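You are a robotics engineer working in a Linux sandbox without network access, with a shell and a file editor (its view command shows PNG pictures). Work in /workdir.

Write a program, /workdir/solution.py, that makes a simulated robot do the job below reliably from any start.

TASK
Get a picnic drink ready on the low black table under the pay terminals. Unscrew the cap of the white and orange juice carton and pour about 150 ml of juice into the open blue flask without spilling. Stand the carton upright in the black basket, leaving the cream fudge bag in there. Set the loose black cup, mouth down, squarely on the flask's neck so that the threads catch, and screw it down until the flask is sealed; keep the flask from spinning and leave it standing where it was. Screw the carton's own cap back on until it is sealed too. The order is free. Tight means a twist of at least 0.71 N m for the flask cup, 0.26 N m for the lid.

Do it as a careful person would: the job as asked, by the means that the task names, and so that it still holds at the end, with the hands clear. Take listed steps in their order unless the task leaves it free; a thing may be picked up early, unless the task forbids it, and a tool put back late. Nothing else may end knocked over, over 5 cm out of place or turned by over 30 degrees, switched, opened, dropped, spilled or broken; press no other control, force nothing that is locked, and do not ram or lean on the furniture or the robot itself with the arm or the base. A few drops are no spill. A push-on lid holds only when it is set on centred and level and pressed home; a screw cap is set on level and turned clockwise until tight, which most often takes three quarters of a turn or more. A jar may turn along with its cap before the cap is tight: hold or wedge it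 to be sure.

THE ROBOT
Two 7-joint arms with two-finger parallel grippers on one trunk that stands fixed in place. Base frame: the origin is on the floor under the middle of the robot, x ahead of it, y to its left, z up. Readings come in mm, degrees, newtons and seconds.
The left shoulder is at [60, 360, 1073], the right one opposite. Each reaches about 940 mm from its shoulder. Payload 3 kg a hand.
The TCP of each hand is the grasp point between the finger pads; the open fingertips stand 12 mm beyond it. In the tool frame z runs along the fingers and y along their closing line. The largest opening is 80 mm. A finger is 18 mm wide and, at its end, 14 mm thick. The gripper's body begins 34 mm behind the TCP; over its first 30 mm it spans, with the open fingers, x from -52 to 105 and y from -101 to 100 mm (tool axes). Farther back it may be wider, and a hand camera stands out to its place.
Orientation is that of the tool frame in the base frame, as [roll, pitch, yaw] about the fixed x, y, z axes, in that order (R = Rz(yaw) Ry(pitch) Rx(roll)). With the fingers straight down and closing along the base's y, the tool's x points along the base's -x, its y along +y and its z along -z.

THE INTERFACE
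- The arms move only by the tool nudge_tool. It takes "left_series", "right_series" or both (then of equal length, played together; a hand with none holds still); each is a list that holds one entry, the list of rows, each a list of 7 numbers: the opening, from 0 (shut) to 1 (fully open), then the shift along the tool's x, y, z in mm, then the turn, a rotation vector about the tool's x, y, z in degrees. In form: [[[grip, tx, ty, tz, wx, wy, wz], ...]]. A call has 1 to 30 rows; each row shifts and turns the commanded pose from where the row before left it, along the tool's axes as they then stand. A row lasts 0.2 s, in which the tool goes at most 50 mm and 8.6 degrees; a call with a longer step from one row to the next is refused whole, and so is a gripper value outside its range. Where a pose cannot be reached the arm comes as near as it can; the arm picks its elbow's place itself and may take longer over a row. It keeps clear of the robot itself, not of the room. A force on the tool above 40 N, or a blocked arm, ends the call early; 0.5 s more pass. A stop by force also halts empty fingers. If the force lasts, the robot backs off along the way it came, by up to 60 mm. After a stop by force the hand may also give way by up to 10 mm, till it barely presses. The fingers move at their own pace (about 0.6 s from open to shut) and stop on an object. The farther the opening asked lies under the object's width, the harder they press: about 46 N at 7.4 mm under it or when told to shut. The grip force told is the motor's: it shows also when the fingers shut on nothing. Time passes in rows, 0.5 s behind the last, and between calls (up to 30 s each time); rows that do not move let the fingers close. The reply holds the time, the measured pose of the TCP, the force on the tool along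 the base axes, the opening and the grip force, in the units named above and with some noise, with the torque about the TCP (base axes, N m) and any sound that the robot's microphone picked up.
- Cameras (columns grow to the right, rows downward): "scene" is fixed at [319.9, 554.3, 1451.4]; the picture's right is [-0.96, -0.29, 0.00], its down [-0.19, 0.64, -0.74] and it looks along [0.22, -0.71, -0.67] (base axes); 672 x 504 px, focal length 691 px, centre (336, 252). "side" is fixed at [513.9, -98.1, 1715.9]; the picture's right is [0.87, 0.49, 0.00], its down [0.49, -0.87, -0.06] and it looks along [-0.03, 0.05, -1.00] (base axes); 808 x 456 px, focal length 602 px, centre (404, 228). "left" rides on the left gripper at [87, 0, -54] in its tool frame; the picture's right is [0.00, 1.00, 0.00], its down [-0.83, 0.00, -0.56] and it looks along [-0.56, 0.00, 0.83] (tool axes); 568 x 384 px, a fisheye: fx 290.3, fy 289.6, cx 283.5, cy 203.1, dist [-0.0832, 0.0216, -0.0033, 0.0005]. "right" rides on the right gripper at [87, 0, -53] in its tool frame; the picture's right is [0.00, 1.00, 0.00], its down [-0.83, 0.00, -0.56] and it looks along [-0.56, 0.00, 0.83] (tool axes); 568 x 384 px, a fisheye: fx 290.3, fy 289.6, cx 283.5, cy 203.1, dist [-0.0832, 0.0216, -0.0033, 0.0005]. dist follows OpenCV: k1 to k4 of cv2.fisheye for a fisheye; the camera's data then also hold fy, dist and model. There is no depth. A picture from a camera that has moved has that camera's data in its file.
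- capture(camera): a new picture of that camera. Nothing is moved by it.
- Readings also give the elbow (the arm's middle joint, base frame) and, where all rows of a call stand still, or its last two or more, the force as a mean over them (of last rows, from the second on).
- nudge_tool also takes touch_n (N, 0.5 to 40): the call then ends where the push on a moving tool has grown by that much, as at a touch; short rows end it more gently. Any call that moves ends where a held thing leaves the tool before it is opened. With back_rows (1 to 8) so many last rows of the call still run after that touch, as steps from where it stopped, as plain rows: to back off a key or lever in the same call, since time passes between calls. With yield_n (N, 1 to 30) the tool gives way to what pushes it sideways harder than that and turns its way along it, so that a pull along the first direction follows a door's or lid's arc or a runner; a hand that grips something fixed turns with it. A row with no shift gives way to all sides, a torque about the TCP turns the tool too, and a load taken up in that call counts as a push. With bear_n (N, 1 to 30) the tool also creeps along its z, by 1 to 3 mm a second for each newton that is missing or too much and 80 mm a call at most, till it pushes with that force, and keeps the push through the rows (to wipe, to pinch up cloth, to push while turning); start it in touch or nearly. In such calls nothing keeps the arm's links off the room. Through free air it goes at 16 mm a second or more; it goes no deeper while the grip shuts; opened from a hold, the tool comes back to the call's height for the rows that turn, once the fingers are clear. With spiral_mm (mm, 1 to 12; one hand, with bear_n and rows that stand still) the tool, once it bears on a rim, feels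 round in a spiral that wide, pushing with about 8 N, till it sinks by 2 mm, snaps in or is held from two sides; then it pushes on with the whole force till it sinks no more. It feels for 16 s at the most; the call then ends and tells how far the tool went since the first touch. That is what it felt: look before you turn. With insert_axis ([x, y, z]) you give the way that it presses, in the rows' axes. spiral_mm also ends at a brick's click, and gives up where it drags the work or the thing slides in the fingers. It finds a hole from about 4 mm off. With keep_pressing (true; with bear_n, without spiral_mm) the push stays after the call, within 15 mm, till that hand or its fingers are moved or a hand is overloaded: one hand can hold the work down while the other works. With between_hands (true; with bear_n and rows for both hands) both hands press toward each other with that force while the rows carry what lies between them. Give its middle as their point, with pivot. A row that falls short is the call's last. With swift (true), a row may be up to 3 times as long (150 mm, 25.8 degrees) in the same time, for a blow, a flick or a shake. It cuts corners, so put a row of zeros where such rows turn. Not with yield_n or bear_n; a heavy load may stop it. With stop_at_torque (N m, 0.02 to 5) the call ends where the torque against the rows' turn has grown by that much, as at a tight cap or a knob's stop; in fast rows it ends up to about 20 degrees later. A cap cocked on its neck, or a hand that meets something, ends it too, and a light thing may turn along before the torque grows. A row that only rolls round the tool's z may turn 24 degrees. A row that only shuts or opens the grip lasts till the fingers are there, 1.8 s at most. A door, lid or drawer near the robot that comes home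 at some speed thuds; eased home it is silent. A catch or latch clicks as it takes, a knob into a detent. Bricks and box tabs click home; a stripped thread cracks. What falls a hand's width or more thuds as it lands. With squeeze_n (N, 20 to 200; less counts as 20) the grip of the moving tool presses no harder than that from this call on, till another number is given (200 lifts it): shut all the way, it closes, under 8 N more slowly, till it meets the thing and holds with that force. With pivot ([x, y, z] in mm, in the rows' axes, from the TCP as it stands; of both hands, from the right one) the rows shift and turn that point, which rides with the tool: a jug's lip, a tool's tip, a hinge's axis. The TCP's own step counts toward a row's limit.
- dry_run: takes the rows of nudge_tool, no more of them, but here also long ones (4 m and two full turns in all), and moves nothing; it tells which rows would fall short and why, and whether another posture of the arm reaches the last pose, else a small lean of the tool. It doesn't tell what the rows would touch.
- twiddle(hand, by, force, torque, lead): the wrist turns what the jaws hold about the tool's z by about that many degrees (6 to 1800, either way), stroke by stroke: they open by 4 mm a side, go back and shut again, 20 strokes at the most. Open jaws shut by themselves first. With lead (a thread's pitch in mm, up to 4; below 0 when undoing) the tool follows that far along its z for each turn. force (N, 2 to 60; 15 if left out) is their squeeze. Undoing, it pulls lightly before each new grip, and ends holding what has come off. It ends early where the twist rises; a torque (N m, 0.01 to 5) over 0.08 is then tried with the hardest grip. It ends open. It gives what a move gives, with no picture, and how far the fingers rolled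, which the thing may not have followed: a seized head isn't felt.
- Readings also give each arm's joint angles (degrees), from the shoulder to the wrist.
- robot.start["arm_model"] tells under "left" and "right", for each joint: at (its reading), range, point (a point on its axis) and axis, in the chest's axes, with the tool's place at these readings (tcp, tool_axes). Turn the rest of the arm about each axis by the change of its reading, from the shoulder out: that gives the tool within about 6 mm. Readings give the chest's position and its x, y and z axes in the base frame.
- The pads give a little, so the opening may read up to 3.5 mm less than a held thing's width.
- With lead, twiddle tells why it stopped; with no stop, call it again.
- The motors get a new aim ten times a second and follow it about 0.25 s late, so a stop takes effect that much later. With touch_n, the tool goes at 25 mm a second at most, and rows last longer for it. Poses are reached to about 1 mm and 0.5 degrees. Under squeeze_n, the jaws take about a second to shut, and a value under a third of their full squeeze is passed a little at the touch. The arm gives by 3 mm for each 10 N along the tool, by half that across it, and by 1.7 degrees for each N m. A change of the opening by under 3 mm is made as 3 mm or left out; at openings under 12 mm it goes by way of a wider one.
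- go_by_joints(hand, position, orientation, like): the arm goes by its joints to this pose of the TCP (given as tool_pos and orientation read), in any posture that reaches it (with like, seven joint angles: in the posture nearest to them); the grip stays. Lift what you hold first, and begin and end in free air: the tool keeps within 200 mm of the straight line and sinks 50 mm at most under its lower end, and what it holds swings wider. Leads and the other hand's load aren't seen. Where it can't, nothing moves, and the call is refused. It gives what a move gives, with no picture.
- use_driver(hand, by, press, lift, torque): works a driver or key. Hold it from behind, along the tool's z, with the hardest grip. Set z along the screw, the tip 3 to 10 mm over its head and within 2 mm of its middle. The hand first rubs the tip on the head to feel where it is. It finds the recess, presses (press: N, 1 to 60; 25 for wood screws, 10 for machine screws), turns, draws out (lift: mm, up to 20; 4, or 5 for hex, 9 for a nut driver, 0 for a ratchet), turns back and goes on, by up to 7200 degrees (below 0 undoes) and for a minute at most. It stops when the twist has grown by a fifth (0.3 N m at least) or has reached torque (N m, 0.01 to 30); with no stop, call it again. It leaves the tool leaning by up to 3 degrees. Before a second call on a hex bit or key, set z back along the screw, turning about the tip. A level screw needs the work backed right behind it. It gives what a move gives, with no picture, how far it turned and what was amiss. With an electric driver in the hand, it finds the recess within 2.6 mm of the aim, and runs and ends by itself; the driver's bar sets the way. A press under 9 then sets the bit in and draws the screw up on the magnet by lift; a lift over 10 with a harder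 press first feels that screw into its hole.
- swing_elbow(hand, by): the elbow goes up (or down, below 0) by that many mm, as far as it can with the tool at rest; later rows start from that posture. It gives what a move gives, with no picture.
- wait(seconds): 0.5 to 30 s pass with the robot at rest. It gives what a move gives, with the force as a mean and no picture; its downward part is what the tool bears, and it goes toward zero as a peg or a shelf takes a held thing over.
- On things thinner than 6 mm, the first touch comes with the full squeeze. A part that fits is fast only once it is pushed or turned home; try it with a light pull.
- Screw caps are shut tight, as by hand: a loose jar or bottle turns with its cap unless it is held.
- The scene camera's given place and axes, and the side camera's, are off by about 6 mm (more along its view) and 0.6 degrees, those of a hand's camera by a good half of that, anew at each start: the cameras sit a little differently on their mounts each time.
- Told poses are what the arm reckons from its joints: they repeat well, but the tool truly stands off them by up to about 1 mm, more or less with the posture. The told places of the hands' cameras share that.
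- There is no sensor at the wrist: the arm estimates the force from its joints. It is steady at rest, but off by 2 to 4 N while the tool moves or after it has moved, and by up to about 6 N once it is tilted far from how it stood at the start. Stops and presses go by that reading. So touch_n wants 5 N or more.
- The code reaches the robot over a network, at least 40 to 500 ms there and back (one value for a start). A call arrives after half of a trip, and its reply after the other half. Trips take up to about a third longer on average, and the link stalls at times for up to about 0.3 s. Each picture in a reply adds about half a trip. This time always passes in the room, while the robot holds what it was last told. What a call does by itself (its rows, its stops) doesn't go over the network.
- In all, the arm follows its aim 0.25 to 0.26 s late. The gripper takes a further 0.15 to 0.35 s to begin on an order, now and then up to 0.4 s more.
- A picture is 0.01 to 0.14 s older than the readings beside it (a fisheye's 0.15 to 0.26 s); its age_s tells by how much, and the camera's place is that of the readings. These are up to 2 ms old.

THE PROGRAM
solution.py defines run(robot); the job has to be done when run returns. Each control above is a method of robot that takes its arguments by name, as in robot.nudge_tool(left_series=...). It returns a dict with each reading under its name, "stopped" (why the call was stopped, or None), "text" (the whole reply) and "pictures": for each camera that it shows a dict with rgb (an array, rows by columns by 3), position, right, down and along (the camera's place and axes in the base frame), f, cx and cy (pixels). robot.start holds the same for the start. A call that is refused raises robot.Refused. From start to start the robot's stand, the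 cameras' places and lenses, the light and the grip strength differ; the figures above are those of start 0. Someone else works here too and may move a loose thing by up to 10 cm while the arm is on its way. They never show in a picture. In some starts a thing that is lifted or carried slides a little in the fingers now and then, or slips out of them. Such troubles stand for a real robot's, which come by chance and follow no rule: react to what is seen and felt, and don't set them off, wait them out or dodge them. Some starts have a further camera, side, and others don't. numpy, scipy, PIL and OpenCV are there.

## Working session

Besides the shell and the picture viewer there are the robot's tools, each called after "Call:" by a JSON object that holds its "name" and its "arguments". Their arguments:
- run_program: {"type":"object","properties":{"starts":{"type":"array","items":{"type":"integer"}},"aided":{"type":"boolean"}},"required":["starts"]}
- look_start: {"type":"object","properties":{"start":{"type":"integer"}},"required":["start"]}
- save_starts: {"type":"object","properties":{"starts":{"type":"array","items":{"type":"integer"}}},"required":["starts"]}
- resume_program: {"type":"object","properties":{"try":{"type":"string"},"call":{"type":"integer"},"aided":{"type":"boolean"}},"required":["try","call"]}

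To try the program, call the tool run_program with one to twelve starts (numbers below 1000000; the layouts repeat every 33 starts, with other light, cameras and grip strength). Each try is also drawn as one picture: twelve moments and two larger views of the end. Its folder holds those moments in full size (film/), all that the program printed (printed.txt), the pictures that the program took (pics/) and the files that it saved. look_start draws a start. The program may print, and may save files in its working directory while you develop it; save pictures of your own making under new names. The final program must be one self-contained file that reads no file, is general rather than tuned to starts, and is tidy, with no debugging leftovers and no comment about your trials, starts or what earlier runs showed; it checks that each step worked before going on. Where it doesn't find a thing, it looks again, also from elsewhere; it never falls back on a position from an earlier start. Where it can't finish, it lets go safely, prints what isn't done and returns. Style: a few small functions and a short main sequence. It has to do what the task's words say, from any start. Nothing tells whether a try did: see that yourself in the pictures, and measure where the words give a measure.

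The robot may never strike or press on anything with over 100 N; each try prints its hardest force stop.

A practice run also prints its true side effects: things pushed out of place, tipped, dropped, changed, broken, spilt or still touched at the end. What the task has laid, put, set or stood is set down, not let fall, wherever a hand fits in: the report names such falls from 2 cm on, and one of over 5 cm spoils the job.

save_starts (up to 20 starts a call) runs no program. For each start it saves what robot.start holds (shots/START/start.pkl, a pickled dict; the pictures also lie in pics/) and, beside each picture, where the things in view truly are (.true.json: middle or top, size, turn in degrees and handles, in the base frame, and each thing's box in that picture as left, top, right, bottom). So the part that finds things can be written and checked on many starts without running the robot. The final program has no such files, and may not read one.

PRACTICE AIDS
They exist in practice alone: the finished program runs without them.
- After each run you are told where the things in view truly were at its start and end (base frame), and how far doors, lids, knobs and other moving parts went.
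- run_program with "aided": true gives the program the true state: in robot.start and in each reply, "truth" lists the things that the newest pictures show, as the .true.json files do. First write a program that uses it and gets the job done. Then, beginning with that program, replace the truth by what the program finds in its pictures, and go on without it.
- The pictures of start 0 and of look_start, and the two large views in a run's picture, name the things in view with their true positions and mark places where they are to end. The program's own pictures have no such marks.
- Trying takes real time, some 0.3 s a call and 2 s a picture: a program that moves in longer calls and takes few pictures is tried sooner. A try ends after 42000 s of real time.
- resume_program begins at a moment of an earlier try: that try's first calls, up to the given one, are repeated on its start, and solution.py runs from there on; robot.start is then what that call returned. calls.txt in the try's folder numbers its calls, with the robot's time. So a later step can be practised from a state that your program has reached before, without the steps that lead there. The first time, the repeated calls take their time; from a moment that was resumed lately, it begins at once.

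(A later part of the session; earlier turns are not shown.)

Call:
{"name": "run_program", "arguments": {"starts": [100,101,102,103,104,105,106,107,108,109,110,111], "aided": false}}

```text
start 100: the program ran to its end; ended at 410 s after 248 calls; force stops 0; side effects: none; picture: runs/015_start100/film.png
truly, at the start (base frame, mm): juice carton middle [570.0, 180.0, 672.0], turned 180.0 degrees; vacuum flask middle [619.0, -95.0, 682.0], turned 180.0 degrees; black plastic basket top [693.0, 106.0, 558.0], turned -101.0 degrees; left terminal finish key middle [616.0, -161.0, 1010.0], slid to -0.0 (shut 0.0, open 3.0); left terminal remove key middle [625.0, -133.0, 1010.0], slid to -0.0 (shut 0.0, open 3.0); left terminal cancel key middle [634.0, -106.0, 1010.0], slid to -0.0 (shut 0.0, open 3.0); right terminal cancel key middle [531.0, -419.0, 1010.0], slid to -0.0 (shut 0.0, open 3.0); right terminal remove key middle [521.0, -447.0, 1010.0], slid to -0.0 (shut 0.0, open 3.0); right terminal finish key middle [512.0, -474.0, 1010.0], slid to -0.0 (shut 0.0, open 3.0); lid middle [570.0, 180.0, 787.0], turned 180.0 degrees
truly, at the end (base frame, mm): juice carton middle [699.0, 126.0, 676.0], turned 170.0 degrees; vacuum flask middle [619.0, -98.0, 682.0], turned 175.0 degrees; black plastic basket top [693.0, 106.0, 558.0], turned -101.0 degrees; flask cup middle [619.0, -98.0, 788.0], turned 178.0 degrees; lid middle [699.0, 126.0, 791.0], turned 77.0 degrees; left terminal cancel key middle [634.0, -106.0, 1010.0], slid to -0.0 (shut 0.0, open 3.0); left terminal remove key middle [625.0, -133.0, 1010.0], slid to -0.0 (shut 0.0, open 3.0); left terminal finish key middle [616.0, -161.0, 1010.0], slid to -0.0 (shut 0.0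, open 3.0); fudge bag middle [681.0, 29.0, 604.0], turned -99.0 degrees; laminated offer sheet middle [612.0, 55.0, 555.0], turned -101.0 degrees; black plastic basket middle [693.0, 106.0, 598.0], turned -105.0 degrees; right terminal cancel key middle [531.0, -419.0, 1010.0], slid to -0.0 (shut 0.0, open 3.0); right terminal remove key middle [521.0, -447.0, 1010.0], slid to -0.0 (shut 0.0, open 3.0)
truly, parts that move: left terminal finish key slides from 0 (shut) to 3 (open) mm: -0 at the start, -0 to -0 on the way, -0 at the end; left terminal remove key slides from 0 (shut) to 3 (open) mm: -0 at the start, -0 to -0 on the way, -0 at the end; left terminal cancel key slides from 0 (shut) to 3 (open) mm: -0 at the start, -0 to -0 on the way, -0 at the end; right terminal cancel key slides from 0 (shut) to 3 (open) mm: -0 at the start, -0 to -0 on the way, -0 at the end; right terminal remove key slides from 0 (shut) to 3 (open) mm: -0 at the start, -0 to -0 on the way, -0 at the end; right terminal finish key slides from 0 (shut) to 3 (open) mm: -0 at the start, -0 to -0 on the way, -0 at the end
Poured about 150 ml.
Done: the juice is in the flask, the carton is in the basket, and both are sealed.

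start 101: the program ran to its end; ended at 401 s after 238 calls; force stops 0; side effects: none; picture: runs/015_start101/film.png
truly, at the start (base frame, mm): juice carton middle [570.0, 130.0, 672.0], turned 180.0 degrees; vacuum flask middle [619.0, -145.0, 682.0], turned 180.0 degrees; black plastic basket top [693.0, 56.0, 558.0], turned -101.0 degrees; left terminal finish key middle [616.0, -211.0, 1010.0], slid to -0.0 (shut 0.0, open 3.0); left terminal remove key middle [625.0, -183.0, 1010.0], slid to -0.0 (shut 0.0, open 3.0); left terminal cancel key middle [634.0, -156.0, 1010.0], slid to -0.0 (shut 0.0, open 3.0); right terminal cancel key middle [531.0, -469.0, 1010.0], slid to -0.0 (shut 0.0, open 3.0); right terminal remove key middle [521.0, -497.0, 1010.0], slid to -0.0 (shut 0.0, open 3.0); lid middle [570.0, 130.0, 787.0], turned 180.0 degrees; right terminal finish key middle [512.0, -524.0, 1010.0], slid to -0.0 (shut 0.0, open 3.0)
truly, at the end (base frame, mm): juice carton middle [699.0, 68.0, 676.0], turned 169.0 degrees; vacuum flask middle [619.0, -145.0, 682.0], turned 173.0 degrees; black plastic basket top [693.0, 56.0, 558.0], turned -101.0 degrees; flask cup middle [619.0, -145.0, 787.0], turned 172.0 degrees; lid middle [699.0, 68.0, 791.0], turned 72.0 degrees; left terminal cancel key middle [634.0, -156.0, 1010.0], slid to -0.0 (shut 0.0, open 3.0); left terminal remove key middle [625.0, -183.0, 1010.0], slid to -0.0 (shut 0.0, open 3.0); left terminal finish key middle [616.0, -211.0, 1010.0], slid to -0.0 (shut 0.0, open 3.0); fudge bag middle [681.0, -21.0, 604.0], turned -99.0 degrees; laminated offer sheet middle [612.0, 5.0, 555.0], turned -100.0 degrees; black plastic basket middle [693.0, 56.0, 598.0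], turned -105.0 degrees
truly, parts that move: left terminal finish key slides from 0 (shut) to 3 (open) mm: -0 at the start, -0 to -0 on the way, -0 at the end; left terminal remove key slides from 0 (shut) to 3 (open) mm: -0 at the start, -0 to -0 on the way, -0 at the end; left terminal cancel key slides from 0 (shut) to 3 (open) mm: -0 at the start, -0 to -0 on the way, -0 at the end; right terminal cancel key slides from 0 (shut) to 3 (open) mm: -0 at the start, -0 to -0 on the way, -0 at the end; right terminal remove key slides from 0 (shut) to 3 (open) mm: -0 at the start, -0 to -0 on the way, -0 at the end; right terminal finish key slides from 0 (shut) to 3 (open) mm: -0 at the start, -0 to -0 on the way, -0 at the end
Poured about 150 ml.
Done: the juice is in the flask, the carton is in the basket, and both are sealed.

start 102: the program ran to its end; ended at 390 s after 220 calls; force stops 0; side effects: none; picture: runs/015_start102/film.png
truly, at the start (base frame, mm): juice carton middle [570.0, 80.0, 672.0], turned 180.0 degrees; vacuum flask middle [619.0, -195.0, 682.0], turned 180.0 degrees; black plastic basket top [693.0, 6.0, 558.0], turned -101.0 degrees; left terminal finish key middle [616.0, -261.0, 1010.0], slid to -0.0 (shut 0.0, open 3.0); left terminal remove key middle [625.0, -233.0, 1010.0], slid to -0.0 (shut 0.0, open 3.0); left terminal cancel key middle [634.0, -206.0, 1010.0], slid to -0.0 (shut 0.0, open 3.0); right terminal cancel key middle [531.0, -519.0, 1010.0], slid to -0.0 (shut 0.0, open 3.0); right terminal remove key middle [521.0, -547.0, 1010.0], slid to -0.0 (shut 0.0, open 3.0); lid middle [570.0, 80.0, 787.0], turned 180.0 degrees; right terminal finish key middle [512.0, -574.0, 1010.0], slid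 to -0.0 (shut 0.0, open 3.0)
truly, at the end (base frame, mm): juice carton middle [698.0, 23.0, 676.0], turned 168.0 degrees; vacuum flask middle [619.0, -195.0, 682.0], turned 172.0 degrees; black plastic basket top [693.0, 6.0, 558.0], turned -101.0 degrees; flask cup middle [619.0, -195.0, 787.0], turned 172.0 degrees; lid middle [698.0, 23.0, 791.0], turned 82.0 degrees; left terminal cancel key middle [634.0, -206.0, 1010.0], slid to -0.0 (shut 0.0, open 3.0); left terminal remove key middle [625.0, -233.0, 1010.0], slid to -0.0 (shut 0.0, open 3.0); left terminal finish key middle [616.0, -261.0, 1010.0], slid to -0.0 (shut 0.0, open 3.0); fudge bag middle [681.0, -71.0, 604.0], turned -99.0 degrees; laminated offer sheet middle [612.0, -45.0, 555.0], turned -101.0 degrees; black plastic basket middle [693.0, 6.0, 598.0], turned -105.0 degrees; right terminal cancel key middle [531.0, -519.0, 1010.0], slid to -0.0 (shut 0.0, open 3.0); right terminal remove key middle [521.0, -547.0, 1010.0], slid to -0.0 (shut 0.0, open 3.0)
truly, parts that move: left terminal finish key slides from 0 (shut) to 3 (open) mm: -0 at the start, -0 to -0 on the way, -0 at the end; left terminal remove key slides from 0 (shut) to 3 (open) mm: -0 at the start, -0 to -0 on the way, -0 at the end; left terminal cancel key slides from 0 (shut) to 3 (open) mm: -0 at the start, -0 to -0 on the way, -0 at the end; right terminal cancel key slides from 0 (shut) to 3 (open) mm: -0 at the start, -0 to -0 on the way, -0 at the end; right terminal remove key slides from 0 (shut) to 3 (open) mm: -0 at the start, -0 to -0 on the way, -0 at the end; right terminal finish key slides from 0 (shut) to 3 (open) mm: -0 at the start, -0 to -0 on the way, -0 at the end
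Poured about 150 ml.
Done: the juice is in the flask, the carton is in the basket, and both are sealed.

start 103: the program ran to its end; ended at 386 s after 240 calls; force stops 0; side effects: none; picture: runs/015_start103/film.png
truly, at the start (base frame, mm): juice carton middle [570.0, 180.0, 672.0], turned 180.0 degrees; vacuum flask middle [619.0, -95.0, 682.0], turned 180.0 degrees; black plastic basket top [693.0, 106.0, 558.0], turned -101.0 degrees; left terminal finish key middle [616.0, -161.0, 1010.0], slid to -0.0 (shut 0.0, open 3.0); left terminal remove key middle [625.0, -133.0, 1010.0], slid to -0.0 (shut 0.0, open 3.0); left terminal cancel key middle [634.0, -106.0, 1010.0], slid to -0.0 (shut 0.0, open 3.0); right terminal cancel key middle [531.0, -419.0, 1010.0], slid to -0.0 (shut 0.0, open 3.0); right terminal remove key middle [521.0, -447.0, 1010.0], slid to -0.0 (shut 0.0, open 3.0); right terminal finish key middle [512.0, -474.0, 1010.0], slid to -0.0 (shut 0.0, open 3.0); lid middle [570.0, 180.0, 787.0], turned 180.0 degrees
truly, at the end (base frame, mm): juice carton middle [697.0, 124.0, 676.0], turned 170.0 degrees; vacuum flask middle [619.0, -96.0, 682.0], turned 175.0 degrees; black plastic basket top [693.0, 106.0, 558.0], turned -101.0 degrees; flask cup middle [619.0, -96.0, 787.0], turned 170.0 degrees; lid middle [697.0, 124.0, 791.0], turned 80.0 degrees; left terminal cancel key middle [634.0, -106.0, 1010.0], slid to -0.0 (shut 0.0, open 3.0); left terminal remove key middle [625.0, -133.0, 1010.0], slid to -0.0 (shut 0.0, open 3.0); left terminal finish key middle [616.0, -161.0, 1010.0], slid to -0.0 (shut 0.0, open 3.0); fudge bag middle [681.0, 29.0, 604.0], turned -99.0 degrees; laminated offer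 sheet middle [612.0, 55.0, 555.0], turned -101.0 degrees; black plastic basket middle [693.0, 106.0, 598.0], turned -105.0 degrees; crumpled carrier bag middle [545.0, 4.0, 353.0], its own corners [[473.0, -91.0, 323.0], [571.0, -112.0, 350.0], [638.0, 91.0, 353.0], [521.0, 123.0, 323.0]], 62% lying open; right terminal cancel key middle [531.0, -419.0, 1010.0], slid to -0.0 (shut 0.0, open 3.0); right terminal remove key middle [521.0, -447.0, 1010.0], slid to -0.0 (shut 0.0, open 3.0)
truly, parts that move: left terminal finish key slides from 0 (shut) to 3 (open) mm: -0 at the start, -0 to -0 on the way, -0 at the end; left terminal remove key slides from 0 (shut) to 3 (open) mm: -0 at the start, -0 to -0 on the way, -0 at the end; left terminal cancel key slides from 0 (shut) to 3 (open) mm: -0 at the start, -0 to -0 on the way, -0 at the end; right terminal cancel key slides from 0 (shut) to 3 (open) mm: -0 at the start, -0 to -0 on the way, -0 at the end; right terminal remove key slides from 0 (shut) to 3 (open) mm: -0 at the start, -0 to -0 on the way, -0 at the end; right terminal finish key slides from 0 (shut) to 3 (open) mm: -0 at the start, -0 to -0 on the way, -0 at the end
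Poured about 150 ml.
Done: the juice is in the flask, the carton is in the basket, and both are sealed.

start 104: the program ran to its end; ended at 362 s after 246 calls; force stops 0; side effects: none; picture: runs/015_start104/film.png
truly, at the start (base frame, mm): juice carton middle [570.0, 130.0, 672.0], turned 180.0 degrees; vacuum flask middle [619.0, -145.0, 682.0], turned -180.0 degrees; black plastic basket top [693.0, 56.0, 558.0], turned -101.0 degrees; left terminal finish key middle [616.0, -211.0, 1010.0], slid to -0.0 (shut 0.0, open 3.0); left terminal remove key middle [625.0, -183.0, 1010.0], slid to -0.0 (shut 0.0, open 3.0); left terminal cancel key middle [634.0, -156.0, 1010.0], slid to -0.0 (shut 0.0, open 3.0); right terminal cancel key middle [531.0, -469.0, 1010.0], slid to -0.0 (shut 0.0, open 3.0); lid middle [570.0, 130.0, 787.0], turned 180.0 degrees; right terminal remove key middle [522.0, -497.0, 1010.0], slid to -0.0 (shut 0.0, open 3.0); right terminal finish key middle [513.0, -524.0, 1010.0], slid to -0.0 (shut 0.0, open 3.0)
truly, at the end (base frame, mm): juice carton middle [695.0, 71.0, 676.0], turned 170.0 degrees; vacuum flask middle [618.0, -147.0, 682.0], turned 175.0 degrees; black plastic basket top [693.0, 56.0, 558.0], turned -101.0 degrees; flask cup middle [618.0, -147.0, 787.0], turned 175.0 degrees; lid middle [695.0, 71.0, 791.0], turned 86.0 degrees; left terminal cancel key middle [634.0, -156.0, 1010.0], slid to -0.0 (shut 0.0, open 3.0); left terminal remove key middle [625.0, -183.0, 1010.0], slid to -0.0 (shut 0.0, open 3.0); left terminal finish key middle [616.0, -211.0, 1010.0], slid to -0.0 (shut 0.0, open 3.0); fudge bag middle [681.0, -21.0, 604.0], turned -99.0 degrees; laminated offer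 sheet middle [612.0, 5.0, 555.0], turned -101.0 degrees; black plastic basket middle [693.0, 56.0, 598.0], turned -105.0 degrees; right terminal cancel key middle [531.0, -469.0, 1010.0], slid to -0.0 (shut 0.0, open 3.0); right terminal remove key middle [522.0, -497.0, 1010.0], slid to -0.0 (shut 0.0, open 3.0)
truly, parts that move: left terminal finish key slides from 0 (shut) to 3 (open) mm: -0 at the start, -0 to -0 on the way, -0 at the end; left terminal remove key slides from 0 (shut) to 3 (open) mm: -0 at the start, -0 to -0 on the way, -0 at the end; left terminal cancel key slides from 0 (shut) to 3 (open) mm: -0 at the start, -0 to -0 on the way, -0 at the end; right terminal cancel key slides from 0 (shut) to 3 (open) mm: -0 at the start, -0 to -0 on the way, -0 at the end; right terminal remove key slides from 0 (shut) to 3 (open) mm: -0 at the start, -0 to -0 on the way, -0 at the end; right terminal finish key slides from 0 (shut) to 3 (open) mm: -0 at the start, -0 to -0 on the way, -0 at the end
Poured about 150 ml.
Done: the juice is in the flask, the carton is in the basket, and both are sealed.

start 105: the program ran to its end; ended at 384 s after 262 calls; force stops 0; side effects: none; picture: runs/015_start105/film.png
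truly, at the start (base frame, mm): juice carton middle [570.0, 80.0, 672.0], turned 180.0 degrees; vacuum flask middle [619.0, -195.0, 682.0], turned 180.0 degrees; black plastic basket top [693.0, 6.0, 558.0], turned -101.0 degrees; left terminal finish key middle [616.0, -261.0, 1010.0], slid to -0.0 (shut 0.0, open 3.0); left terminal remove key middle [625.0, -233.0, 1010.0], slid to -0.0 (shut 0.0, open 3.0); left terminal cancel key middle [634.0, -206.0, 1010.0], slid to -0.0 (shut 0.0, open 3.0); right terminal cancel key middle [531.0, -519.0, 1010.0], slid to -0.0 (shut 0.0, open 3.0); right terminal remove key middle [521.0, -547.0, 1010.0], slid to -0.0 (shut 0.0, open 3.0); right terminal finish key middle [512.0, -574.0, 1010.0], slid to -0.0 (shut 0.0, open 3.0); lid middle [570.0, 80.0, 787.0], turned 180.0 degrees
truly, at the end (base frame, mm): juice carton middle [700.0, 27.0, 676.0], turned 170.0 degrees; vacuum flask middle [619.0, -195.0, 682.0], turned 174.0 degrees; black plastic basket top [693.0, 6.0, 558.0], turned -101.0 degrees; flask cup middle [619.0, -195.0, 787.0], turned 174.0 degrees; lid middle [700.0, 27.0, 791.0], turned 86.0 degrees; left terminal cancel key middle [634.0, -206.0, 1010.0], slid to -0.0 (shut 0.0, open 3.0); left terminal remove key middle [625.0, -233.0, 1010.0], slid to -0.0 (shut 0.0, open 3.0); left terminal finish key middle [616.0, -261.0, 1010.0], slid to -0.0 (shut 0.0, open 3.0); fudge bag middle [681.0, -71.0, 604.0], turned -99.0 degrees; laminated offer sheet middle [612.0, -45.0, 555.0], turned -100.0 degrees; black plastic basket middle [693.0, 6.0, 598.0], turned -105.0 degrees; crumpled carrier bag middle [545.0, -96.0, 353.0], its own corners [[473.0, -191.0, 323.0], [571.0, -212.0, 350.0], [638.0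, -9.0, 353.0], [521.0, 23.0, 323.0]], 62% lying open; right terminal cancel key middle [531.0, -519.0, 1010.0], slid to -0.0 (shut 0.0, open 3.0); right terminal remove key middle [521.0, -547.0, 1010.0], slid to -0.0 (shut 0.0, open 3.0)
truly, parts that move: left terminal finish key slides from 0 (shut) to 3 (open) mm: -0 at the start, -0 to -0 on the way, -0 at the end; left terminal remove key slides from 0 (shut) to 3 (open) mm: -0 at the start, -0 to -0 on the way, -0 at the end; left terminal cancel key slides from 0 (shut) to 3 (open) mm: -0 at the start, -0 to -0 on the way, -0 at the end; right terminal cancel key slides from 0 (shut) to 3 (open) mm: -0 at the start, -0 to -0 on the way, -0 at the end; right terminal remove key slides from 0 (shut) to 3 (open) mm: -0 at the start, -0 to -0 on the way, -0 at the end; right terminal finish key slides from 0 (shut) to 3 (open) mm: -0 at the start, -0 to -0 on the way, -0 at the end
Poured about 150 ml.
Done: the juice is in the flask, the carton is in the basket, and both are sealed.

start 106: the program ran to its end; ended at 402 s after 221 calls; force stops 0; side effects: none; picture: runs/015_start106/film.png
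truly, at the start (base frame, mm): juice carton middle [570.0, 180.0, 672.0], turned 180.0 degrees; vacuum flask middle [619.0, -95.0, 682.0], turned 180.0 degrees; black plastic basket top [693.0, 106.0, 558.0], turned -101.0 degrees; left terminal finish key middle [616.0, -161.0, 1010.0], slid to -0.0 (shut 0.0, open 3.0); left terminal remove key middle [625.0, -133.0, 1010.0], slid to -0.0 (shut 0.0, open 3.0); left terminal cancel key middle [634.0, -106.0, 1010.0], slid to -0.0 (shut 0.0, open 3.0); right terminal cancel key middle [531.0, -419.0, 1010.0], slid to -0.0 (shut 0.0, open 3.0); right terminal remove key middle [521.0, -447.0, 1010.0], slid to -0.0 (shut 0.0, open 3.0); lid middle [570.0, 180.0, 787.0], turned 180.0 degrees; right terminal finish key middle [512.0, -474.0, 1010.0], slid to -0.0 (shut 0.0, open 3.0)
truly, at the end (base frame, mm): juice carton middle [693.0, 120.0, 676.0], turned 170.0 degrees; vacuum flask middle [621.0, -94.0, 682.0], turned 174.0 degrees; black plastic basket top [693.0, 106.0, 558.0], turned -101.0 degrees; flask cup middle [621.0, -94.0, 787.0], turned 173.0 degrees; lid middle [693.0, 120.0, 791.0], turned 85.0 degrees; left terminal cancel key middle [634.0, -106.0, 1010.0], slid to -0.0 (shut 0.0, open 3.0); left terminal remove key middle [625.0, -133.0, 1010.0], slid to -0.0 (shut 0.0, open 3.0); left terminal finish key middle [616.0, -161.0, 1010.0], slid to -0.0 (shut 0.0, open 3.0); fudge bag middle [681.0, 29.0, 604.0], turned -99.0 degrees; laminated offer sheet middle [612.0, 55.0, 555.0], turned -100.0 degrees; black plastic basket middle [693.0, 106.0, 598.0], turned -105.0 degrees; crumpled carrier bag middle [545.0, 4.0, 353.0], its own corners [[473.0, -91.0, 323.0], [571.0, -112.0, 350.0],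 [638.0, 91.0, 353.0], [521.0, 123.0, 323.0]], 62% lying open; right terminal cancel key middle [531.0, -419.0, 1010.0], slid to -0.0 (shut 0.0, open 3.0); right terminal remove key middle [521.0, -447.0, 1010.0], slid to -0.0 (shut 0.0, open 3.0)
truly, parts that move: left terminal finish key slides from 0 (shut) to 3 (open) mm: -0 at the start, -0 to -0 on the way, -0 at the end; left terminal remove key slides from 0 (shut) to 3 (open) mm: -0 at the start, -0 to -0 on the way, -0 at the end; left terminal cancel key slides from 0 (shut) to 3 (open) mm: -0 at the start, -0 to -0 on the way, -0 at the end; right terminal cancel key slides from 0 (shut) to 3 (open) mm: -0 at the start, -0 to -0 on the way, -0 at the end; right terminal remove key slides from 0 (shut) to 3 (open) mm: -0 at the start, -0 to -0 on the way, -0 at the end; right terminal finish key slides from 0 (shut) to 3 (open) mm: -0 at the start, -0 to -0 on the way, -0 at the end
Poured about 150 ml.
Done: the juice is in the flask, the carton is in the basket, and both are sealed.

start 107: the program ran to its end; ended at 399 s after 219 calls; force stops 0; side effects: none; picture: runs/015_start107/film.png
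truly, at the start (base frame, mm): juice carton middle [570.0, 130.0, 672.0], turned 180.0 degrees; vacuum flask middle [619.0, -145.0, 682.0], turned 180.0 degrees; black plastic basket top [693.0, 56.0, 558.0], turned -101.0 degrees; left terminal finish key middle [616.0, -211.0, 1010.0], slid to -0.0 (shut 0.0, open 3.0); left terminal remove key middle [625.0, -183.0, 1010.0], slid to -0.0 (shut 0.0, open 3.0); left terminal cancel key middle [634.0, -156.0, 1010.0], slid to -0.0 (shut 0.0, open 3.0); right terminal cancel key middle [531.0, -469.0, 1010.0], slid to -0.0 (shut 0.0, open 3.0); lid middle [570.0, 130.0, 787.0], turned 180.0 degrees
truly, at the end (base frame, mm): juice carton middle [697.0, 71.0, 676.0], turned 170.0 degrees; vacuum flask middle [618.0, -147.0, 682.0], turned 174.0 degrees; black plastic basket top [693.0, 56.0, 558.0], turned -101.0 degrees; flask cup middle [618.0, -147.0, 787.0], turned 174.0 degrees; lid middle [697.0, 71.0, 791.0], turned 87.0 degrees; left terminal cancel key middle [634.0, -156.0, 1010.0], slid to -0.0 (shut 0.0, open 3.0); left terminal remove key middle [625.0, -183.0, 1010.0], slid to -0.0 (shut 0.0, open 3.0); left terminal finish key middle [616.0, -211.0, 1010.0], slid to -0.0 (shut 0.0, open 3.0); fudge bag middle [681.0, -21.0, 604.0], turned -99.0 degrees; laminated offer sheet middle [612.0, 5.0, 555.0], turned -101.0 degrees; black plastic basket middle [693.0, 56.0, 598.0], turned -105.0 degrees; right terminal cancel key middle [531.0, -469.0, 1010.0], slid to -0.0 (shut 0.0, open 3.0); right terminal remove key middle [521.0, -497.0, 1010.0], slid to -0.0 (shut 0.0, open 3.0)
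truly, parts that move: left terminal finish key slides from 0 (shut) to 3 (open) mm: -0 at the start, -0 to -0 on the way, -0 at the end; left terminal remove key slides from 0 (shut) to 3 (open) mm: -0 at the start, -0 to -0 on the way, -0 at the end; left terminal cancel key slides from 0 (shut) to 3 (open) mm: -0 at the start, -0 to -0 on the way, -0 at the end; right terminal cancel key slides from 0 (shut) to 3 (open) mm: -0 at the start, -0 to -0 on the way, -0 at the end; right terminal remove key slides from 0 (shut) to 3 (open) mm: -0 at the start, -0 to -0 on the way, -0 at the end; right terminal finish key slides from 0 (shut) to 3 (open) mm: -0 at the start, -0 to -0 on the way, -0 at the end
Poured about 150 ml.
Done: the juice is in the flask, the carton is in the basket, and both are sealed.

start 108: the program ran to its end; ended at 423 s after 226 calls; force stops 0; side effects: none; picture: runs/015_start108/film.png
truly, at the start (base frame, mm): juice carton middle [570.0, 80.0, 672.0], turned 180.0 degrees; vacuum flask middle [619.0, -195.0, 682.0], turned 180.0 degrees; black plastic basket top [693.0, 6.0, 558.0], turned -101.0 degrees; left terminal finish key middle [616.0, -261.0, 1010.0], slid to -0.0 (shut 0.0, open 3.0); left terminal remove key middle [625.0, -233.0, 1010.0], slid to -0.0 (shut 0.0, open 3.0); left terminal cancel key middle [634.0, -206.0, 1010.0], slid to -0.0 (shut 0.0, open 3.0); right terminal cancel key middle [531.0, -519.0, 1010.0], slid to -0.0 (shut 0.0, open 3.0); right terminal remove key middle [521.0, -547.0, 1010.0], slid to -0.0 (shut 0.0, open 3.0); lid middle [570.0, 80.0, 787.0], turned 180.0 degrees
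truly, at the end (base frame, mm): juice carton middle [693.0, 24.0, 676.0], turned 170.0 degrees; vacuum flask middle [621.0, -195.0, 682.0], turned 174.0 degrees; black plastic basket top [693.0, 6.0, 558.0], turned -101.0 degrees; flask cup middle [621.0, -195.0, 787.0], turned 173.0 degrees; lid middle [693.0, 24.0, 791.0], turned 73.0 degrees; left terminal cancel key middle [634.0, -206.0, 1010.0], slid to -0.0 (shut 0.0, open 3.0); left terminal remove key middle [625.0, -233.0, 1010.0], slid to -0.0 (shut 0.0, open 3.0); left terminal finish key middle [616.0, -261.0, 1010.0], slid to -0.0 (shut 0.0, open 3.0); fudge bag middle [681.0, -71.0, 604.0], turned -99.0 degrees; laminated offer sheet middle [612.0, -45.0, 555.0], turned -101.0 degrees; black plastic basket middle [693.0, 6.0, 598.0], turned -105.0 degrees; right terminal cancel key middle [531.0, -519.0, 1010.0], slid to -0.0 (shut 0.0, open 3.0); right terminal remove key middle [521.0, -547.0, 1010.0], slid to -0.0 (shut 0.0, open 3.0)
truly, parts that move: left terminal finish key slides from 0 (shut) to 3 (open) mm: -0 at the start, -0 to -0 on the way, -0 at the end; left terminal remove key slides from 0 (shut) to 3 (open) mm: -0 at the start, -0 to -0 on the way, -0 at the end; left terminal cancel key slides from 0 (shut) to 3 (open) mm: -0 at the start, -0 to -0 on the way, -0 at the end; right terminal cancel key slides from 0 (shut) to 3 (open) mm: -0 at the start, -0 to -0 on the way, -0 at the end; right terminal remove key slides from 0 (shut) to 3 (open) mm: -0 at the start, -0 to -0 on the way, -0 at the end; right terminal finish key slides from 0 (shut) to 3 (open) mm: -0 at the start, -0 to -0 on the way, -0 at the end
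Poured about 150 ml.
Done: the juice is in the flask, the carton is in the basket, and both are sealed.

start 109: the program ran to its end; ended at 473 s after 239 calls; force stops 0; side effects: none; picture: runs/015_start109/film.png
truly, at the start (base frame, mm): juice carton middle [570.0, 180.0, 672.0], turned 180.0 degrees; vacuum flask middle [619.0, -95.0, 682.0], turned 180.0 degrees; black plastic basket top [693.0, 106.0, 558.0], turned -101.0 degrees; left terminal finish key middle [616.0, -161.0, 1010.0], slid to -0.0 (shut 0.0, open 3.0); left terminal remove key middle [625.0, -133.0, 1010.0], slid to -0.0 (shut 0.0, open 3.0); left terminal cancel key middle [634.0, -106.0, 1010.0], slid to -0.0 (shut 0.0, open 3.0); right terminal cancel key middle [531.0, -419.0, 1010.0], slid to -0.0 (shut 0.0, open 3.0); right terminal remove key middle [521.0, -447.0, 1010.0], slid to -0.0 (shut 0.0, open 3.0); right terminal finish key middle [512.0, -474.0, 1010.0], slid to -0.0 (shut 0.0, open 3.0); lid middle [570.0, 180.0, 787.0], turned 180.0 degrees
truly, at the end (base frame, mm): juice carton middle [697.0, 119.0, 676.0], turned 169.0 degrees; vacuum flask middle [618.0, -98.0, 682.0], turned 175.0 degrees; black plastic basket top [693.0, 106.0, 558.0], turned -101.0 degrees; flask cup middle [618.0, -98.0, 788.0], turned 178.0 degrees; lid middle [697.0, 119.0, 791.0], turned 82.0 degrees; left terminal cancel key middle [634.0, -106.0, 1010.0], slid to -0.0 (shut 0.0, open 3.0); left terminal remove key middle [625.0, -133.0, 1010.0], slid to -0.0 (shut 0.0, open 3.0); left terminal finish key middle [616.0, -161.0, 1010.0], slid to -0.0 (shut 0.0, open 3.0); fudge bag middle [681.0, 29.0, 604.0], turned -99.0 degrees; laminated offer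 sheet middle [612.0, 55.0, 555.0], turned -101.0 degrees; black plastic basket middle [693.0, 106.0, 598.0], turned -105.0 degrees; right terminal cancel key middle [531.0, -419.0, 1010.0], slid to -0.0 (shut 0.0, open 3.0); right terminal remove key middle [521.0, -447.0, 1010.0], slid to -0.0 (shut 0.0, open 3.0)
truly, parts that move: left terminal finish key slides from 0 (shut) to 3 (open) mm: -0 at the start, -0 to -0 on the way, -0 at the end; left terminal remove key slides from 0 (shut) to 3 (open) mm: -0 at the start, -0 to -0 on the way, -0 at the end; left terminal cancel key slides from 0 (shut) to 3 (open) mm: -0 at the start, -0 to -0 on the way, -0 at the end; right terminal cancel key slides from 0 (shut) to 3 (open) mm: -0 at the start, -0 to -0 on the way, -0 at the end; right terminal remove key slides from 0 (shut) to 3 (open) mm: -0 at the start, -0 to -0 on the way, -0 at the end; right terminal finish key slides from 0 (shut) to 3 (open) mm: -0 at the start, -0 to -0 on the way, -0 at the end
Once more: the carton slid in the fingers.
Poured about 150 ml.
Done: the juice is in the flask, the carton is in the basket, and both are sealed.

start 110: the program ran to its end; ended at 389 s after 253 calls; force stops 0; side effects: none; picture: runs/015_start110/film.png
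truly, at the start (base frame, mm): juice carton middle [570.0, 130.0, 672.0], turned -180.0 degrees; vacuum flask middle [619.0, -145.0, 682.0], turned -180.0 degrees; black plastic basket top [693.0, 56.0, 558.0], turned -101.0 degrees; left terminal finish key middle [616.0, -211.0, 1010.0], slid to -0.0 (shut 0.0, open 3.0); left terminal remove key middle [625.0, -183.0, 1010.0], slid to -0.0 (shut 0.0, open 3.0); left terminal cancel key middle [634.0, -156.0, 1010.0], slid to -0.0 (shut 0.0, open 3.0); right terminal cancel key middle [531.0, -469.0, 1010.0], slid to -0.0 (shut 0.0, open 3.0); right terminal remove key middle [522.0, -497.0, 1010.0], slid to -0.0 (shut 0.0, open 3.0); right terminal finish key middle [513.0, -524.0, 1010.0], slid to -0.0 (shut 0.0, open 3.0); lid middle [570.0, 130.0, 787.0], turned -180.0 degrees
truly, at the end (base frame, mm): juice carton middle [698.0, 71.0, 676.0], turned 169.0 degrees; vacuum flask middle [619.0, -146.0, 682.0], turned 173.0 degrees; black plastic basket top [693.0, 56.0, 558.0], turned -101.0 degrees; flask cup middle [619.0, -146.0, 787.0], turned 173.0 degrees; lid middle [698.0, 71.0, 791.0], turned 82.0 degrees; left terminal cancel key middle [634.0, -156.0, 1010.0], slid to -0.0 (shut 0.0, open 3.0); left terminal remove key middle [625.0, -183.0, 1010.0], slid to -0.0 (shut 0.0, open 3.0); left terminal finish key middle [616.0, -211.0, 1010.0], slid to -0.0 (shut 0.0, open 3.0); fudge bag middle [681.0, -21.0, 604.0], turned -99.0 degrees; laminated offer sheet middle [612.0, 5.0, 555.0], turned -100.0 degrees; black plastic basket middle [693.0, 56.0, 598.0], turned -105.0 degrees; right terminal cancel key middle [531.0, -469.0, 1010.0], slid to -0.0 (shut 0.0, open 3.0); right terminal remove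 key middle [522.0, -497.0, 1010.0], slid to -0.0 (shut 0.0, open 3.0)
truly, parts that move: left terminal finish key slides from 0 (shut) to 3 (open) mm: -0 at the start, -0 to -0 on the way, -0 at the end; left terminal remove key slides from 0 (shut) to 3 (open) mm: -0 at the start, -0 to -0 on the way, -0 at the end; left terminal cancel key slides from 0 (shut) to 3 (open) mm: -0 at the start, -0 to -0 on the way, -0 at the end; right terminal cancel key slides from 0 (shut) to 3 (open) mm: -0 at the start, -0 to -0 on the way, -0 at the end; right terminal remove key slides from 0 (shut) to 3 (open) mm: -0 at the start, -0 to -0 on the way, -0 at the end; right terminal finish key slides from 0 (shut) to 3 (open) mm: -0 at the start, -0 to -0 on the way, -0 at the end
Poured about 150 ml.
Done: the juice is in the flask, the carton is in the basket, and both are sealed.

start 111: the program ran to its end; ended at 414 s after 215 calls; force stops 0; side effects: none; picture: runs/015_start111/film.png
truly, at the start (base frame, mm): juice carton middle [570.0, 80.0, 672.0], turned 180.0 degrees; vacuum flask middle [619.0, -195.0, 682.0], turned 180.0 degrees; black plastic basket top [693.0, 6.0, 558.0], turned -101.0 degrees; left terminal finish key middle [616.0, -261.0, 1010.0], slid to -0.0 (shut 0.0, open 3.0); left terminal remove key middle [625.0, -233.0, 1010.0], slid to -0.0 (shut 0.0, open 3.0); left terminal cancel key middle [634.0, -206.0, 1010.0], slid to -0.0 (shut 0.0, open 3.0); right terminal cancel key middle [531.0, -519.0, 1010.0], slid to -0.0 (shut 0.0, open 3.0); lid middle [570.0, 80.0, 787.0], turned 180.0 degrees; right terminal remove key middle [521.0, -547.0, 1010.0], slid to -0.0 (shut 0.0, open 3.0)
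truly, at the end (base frame, mm): juice carton middle [697.0, 24.0, 676.0], turned 169.0 degrees; vacuum flask middle [618.0, -199.0, 682.0], turned 175.0 degrees; black plastic basket top [693.0, 6.0, 558.0], turned -101.0 degrees; flask cup middle [618.0, -199.0, 787.0], turned 174.0 degrees; lid middle [697.0, 24.0, 791.0], turned 85.0 degrees; left terminal cancel key middle [634.0, -206.0, 1010.0], slid to -0.0 (shut 0.0, open 3.0); left terminal remove key middle [625.0, -233.0, 1010.0], slid to -0.0 (shut 0.0, open 3.0); left terminal finish key middle [616.0, -261.0, 1010.0], slid to -0.0 (shut 0.0, open 3.0); fudge bag middle [681.0, -70.0, 604.0], turned -99.0 degrees; laminated offer sheet middle [612.0, -45.0, 555.0], turned -101.0 degrees; black plastic basket middle [693.0, 6.0, 598.0], turned -105.0 degrees; right terminal cancel key middle [531.0, -519.0, 1010.0], slid to -0.0 (shut 0.0, open 3.0); right terminal remove key middle [521.0, -547.0, 1010.0], slid to -0.0 (shut 0.0, open 3.0)
truly, parts that move: left terminal finish key slides from 0 (shut) to 3 (open) mm: -0 at the start, -0 to -0 on the way, -0 at the end; left terminal remove key slides from 0 (shut) to 3 (open) mm: -0 at the start, -0 to -0 on the way, -0 at the end; left terminal cancel key slides from 0 (shut) to 3 (open) mm: -0 at the start, -0 to -0 on the way, -0 at the end; right terminal cancel key slides from 0 (shut) to 3 (open) mm: -0 at the start, -0 to -0 on the way, -0 at the end; right terminal remove key slides from 0 (shut) to 3 (open) mm: -0 at the start, -0 to -0 on the way, -0 at the end; right terminal finish key slides from 0 (shut) to 3 (open) mm: -0 at the start, -0 to -0 on the way, -0 at the end
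Poured about 150 ml.
Done: the juice is in the flask, the carton is in the basket, and both are sealed.
```

```bash
cd /workdir; cmp dev/final.py solution.py && echo same; ls runs/015_start100; ls runs/015_start100/film runs/015_start100/pics | head -90; tail -50 runs/015_start100/calls.txt | cut -c1-220
```

```text
same
calls.txt
film
film.png
pics
printed.txt
solution.py
runs/015_start100/film:
00_0s.png
01_30s.png
02_72s.png
03_89s.png
04_106s.png
05_126s.png
06_147s.png
07_174s.png
08_225s.png
09_304s.png
10_357s.png
11_410s.png

runs/015_start100/pics:
000_left.json
000_left.png
000_right.json
000_right.png
000_scene.json
000_scene.png
000_side.json
000_side.png
003_left.json
003_left.png
004_right.json
004_right.png
008_right.json
008_right.png
010_right.json
010_right.png
014_right.json
014_right.png
019_left.json
019_left.png
021_left.json
021_left.png
028_left.json
028_left.png
032_right.json
032_right.png
036_left.json
036_left.png
038_right.json
038_right.png
041_right.json
041_right.png
043_right.json
043_right.png
045_right.json
045_right.png
047_right.json
047_right.png
050_right.json
050_right.png
053_right.json
053_right.png
055_right.json
055_right.png
058_right.json
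058_right.png
060_right.json
060_right.png
063_right.json
063_right.png
066_right.json
066_right.png
068_right.json
068_right.png
070_right.json
070_right.png
073_right.json
073_right.png
076_right.json
076_right.png
078_right.json
078_right.png
080_right.json
080_right.png
083_right.json
083_right.png
086_right.json
086_right.png
088_right.json
088_right.png
090_right.json
090_right.png
093_right.json
093_right.png
096_right.json
199 323.9 s capture
200 325.9 s nudge_tool
201 327.6 s nudge_tool
202 330.6 s nudge_tool
203 331.6 s nudge_tool
204 333.8 s nudge_tool
205 335.5 s nudge_tool
206 338.5 s nudge_tool
207 339.7 s nudge_tool
208 341.9 s nudge_tool
209 343.5 s nudge_tool
210 346.5 s nudge_tool
211 348.6 s nudge_tool
212 350.8 s nudge_tool
213 352.4 s nudge_tool
214 355.4 s nudge_tool
215 356.6 s nudge_tool
216 358.8 s nudge_tool
217 360.5 s nudge_tool
218 363.5 s nudge_tool
219 365.4 s nudge_tool
220 367.6 s nudge_tool
221 369.3 s nudge_tool
222 372.3 s nudge_tool
223 374.3 s nudge_tool
224 376.5 s nudge_tool
225 378.0 s nudge_tool
226 381.0 s nudge_tool
227 382.2 s nudge_tool
228 384.4 s nudge_tool
229 386.1 s nudge_tool
230 389.4 s nudge_tool
231 390.4 s nudge_tool
232 392.6 s nudge_tool
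233 394.3 s nudge_tool
234 395.3 s nudge_tool
235 396.1 s nudge_tool
236 396.9 s nudge_tool
237 397.7 s nudge_tool
238 398.5 s nudge_tool
239 399.3 s nudge_tool
240 400.1 s nudge_tool
241 400.8 s nudge_tool
242 401.6 s nudge_tool
243 402.4 s nudge_tool
244 403.2 s nudge_tool
245 404.2 s nudge_tool
246 406.0 s nudge_tool
247 407.2 s nudge_tool
248 410.0 s nudge_tool
```

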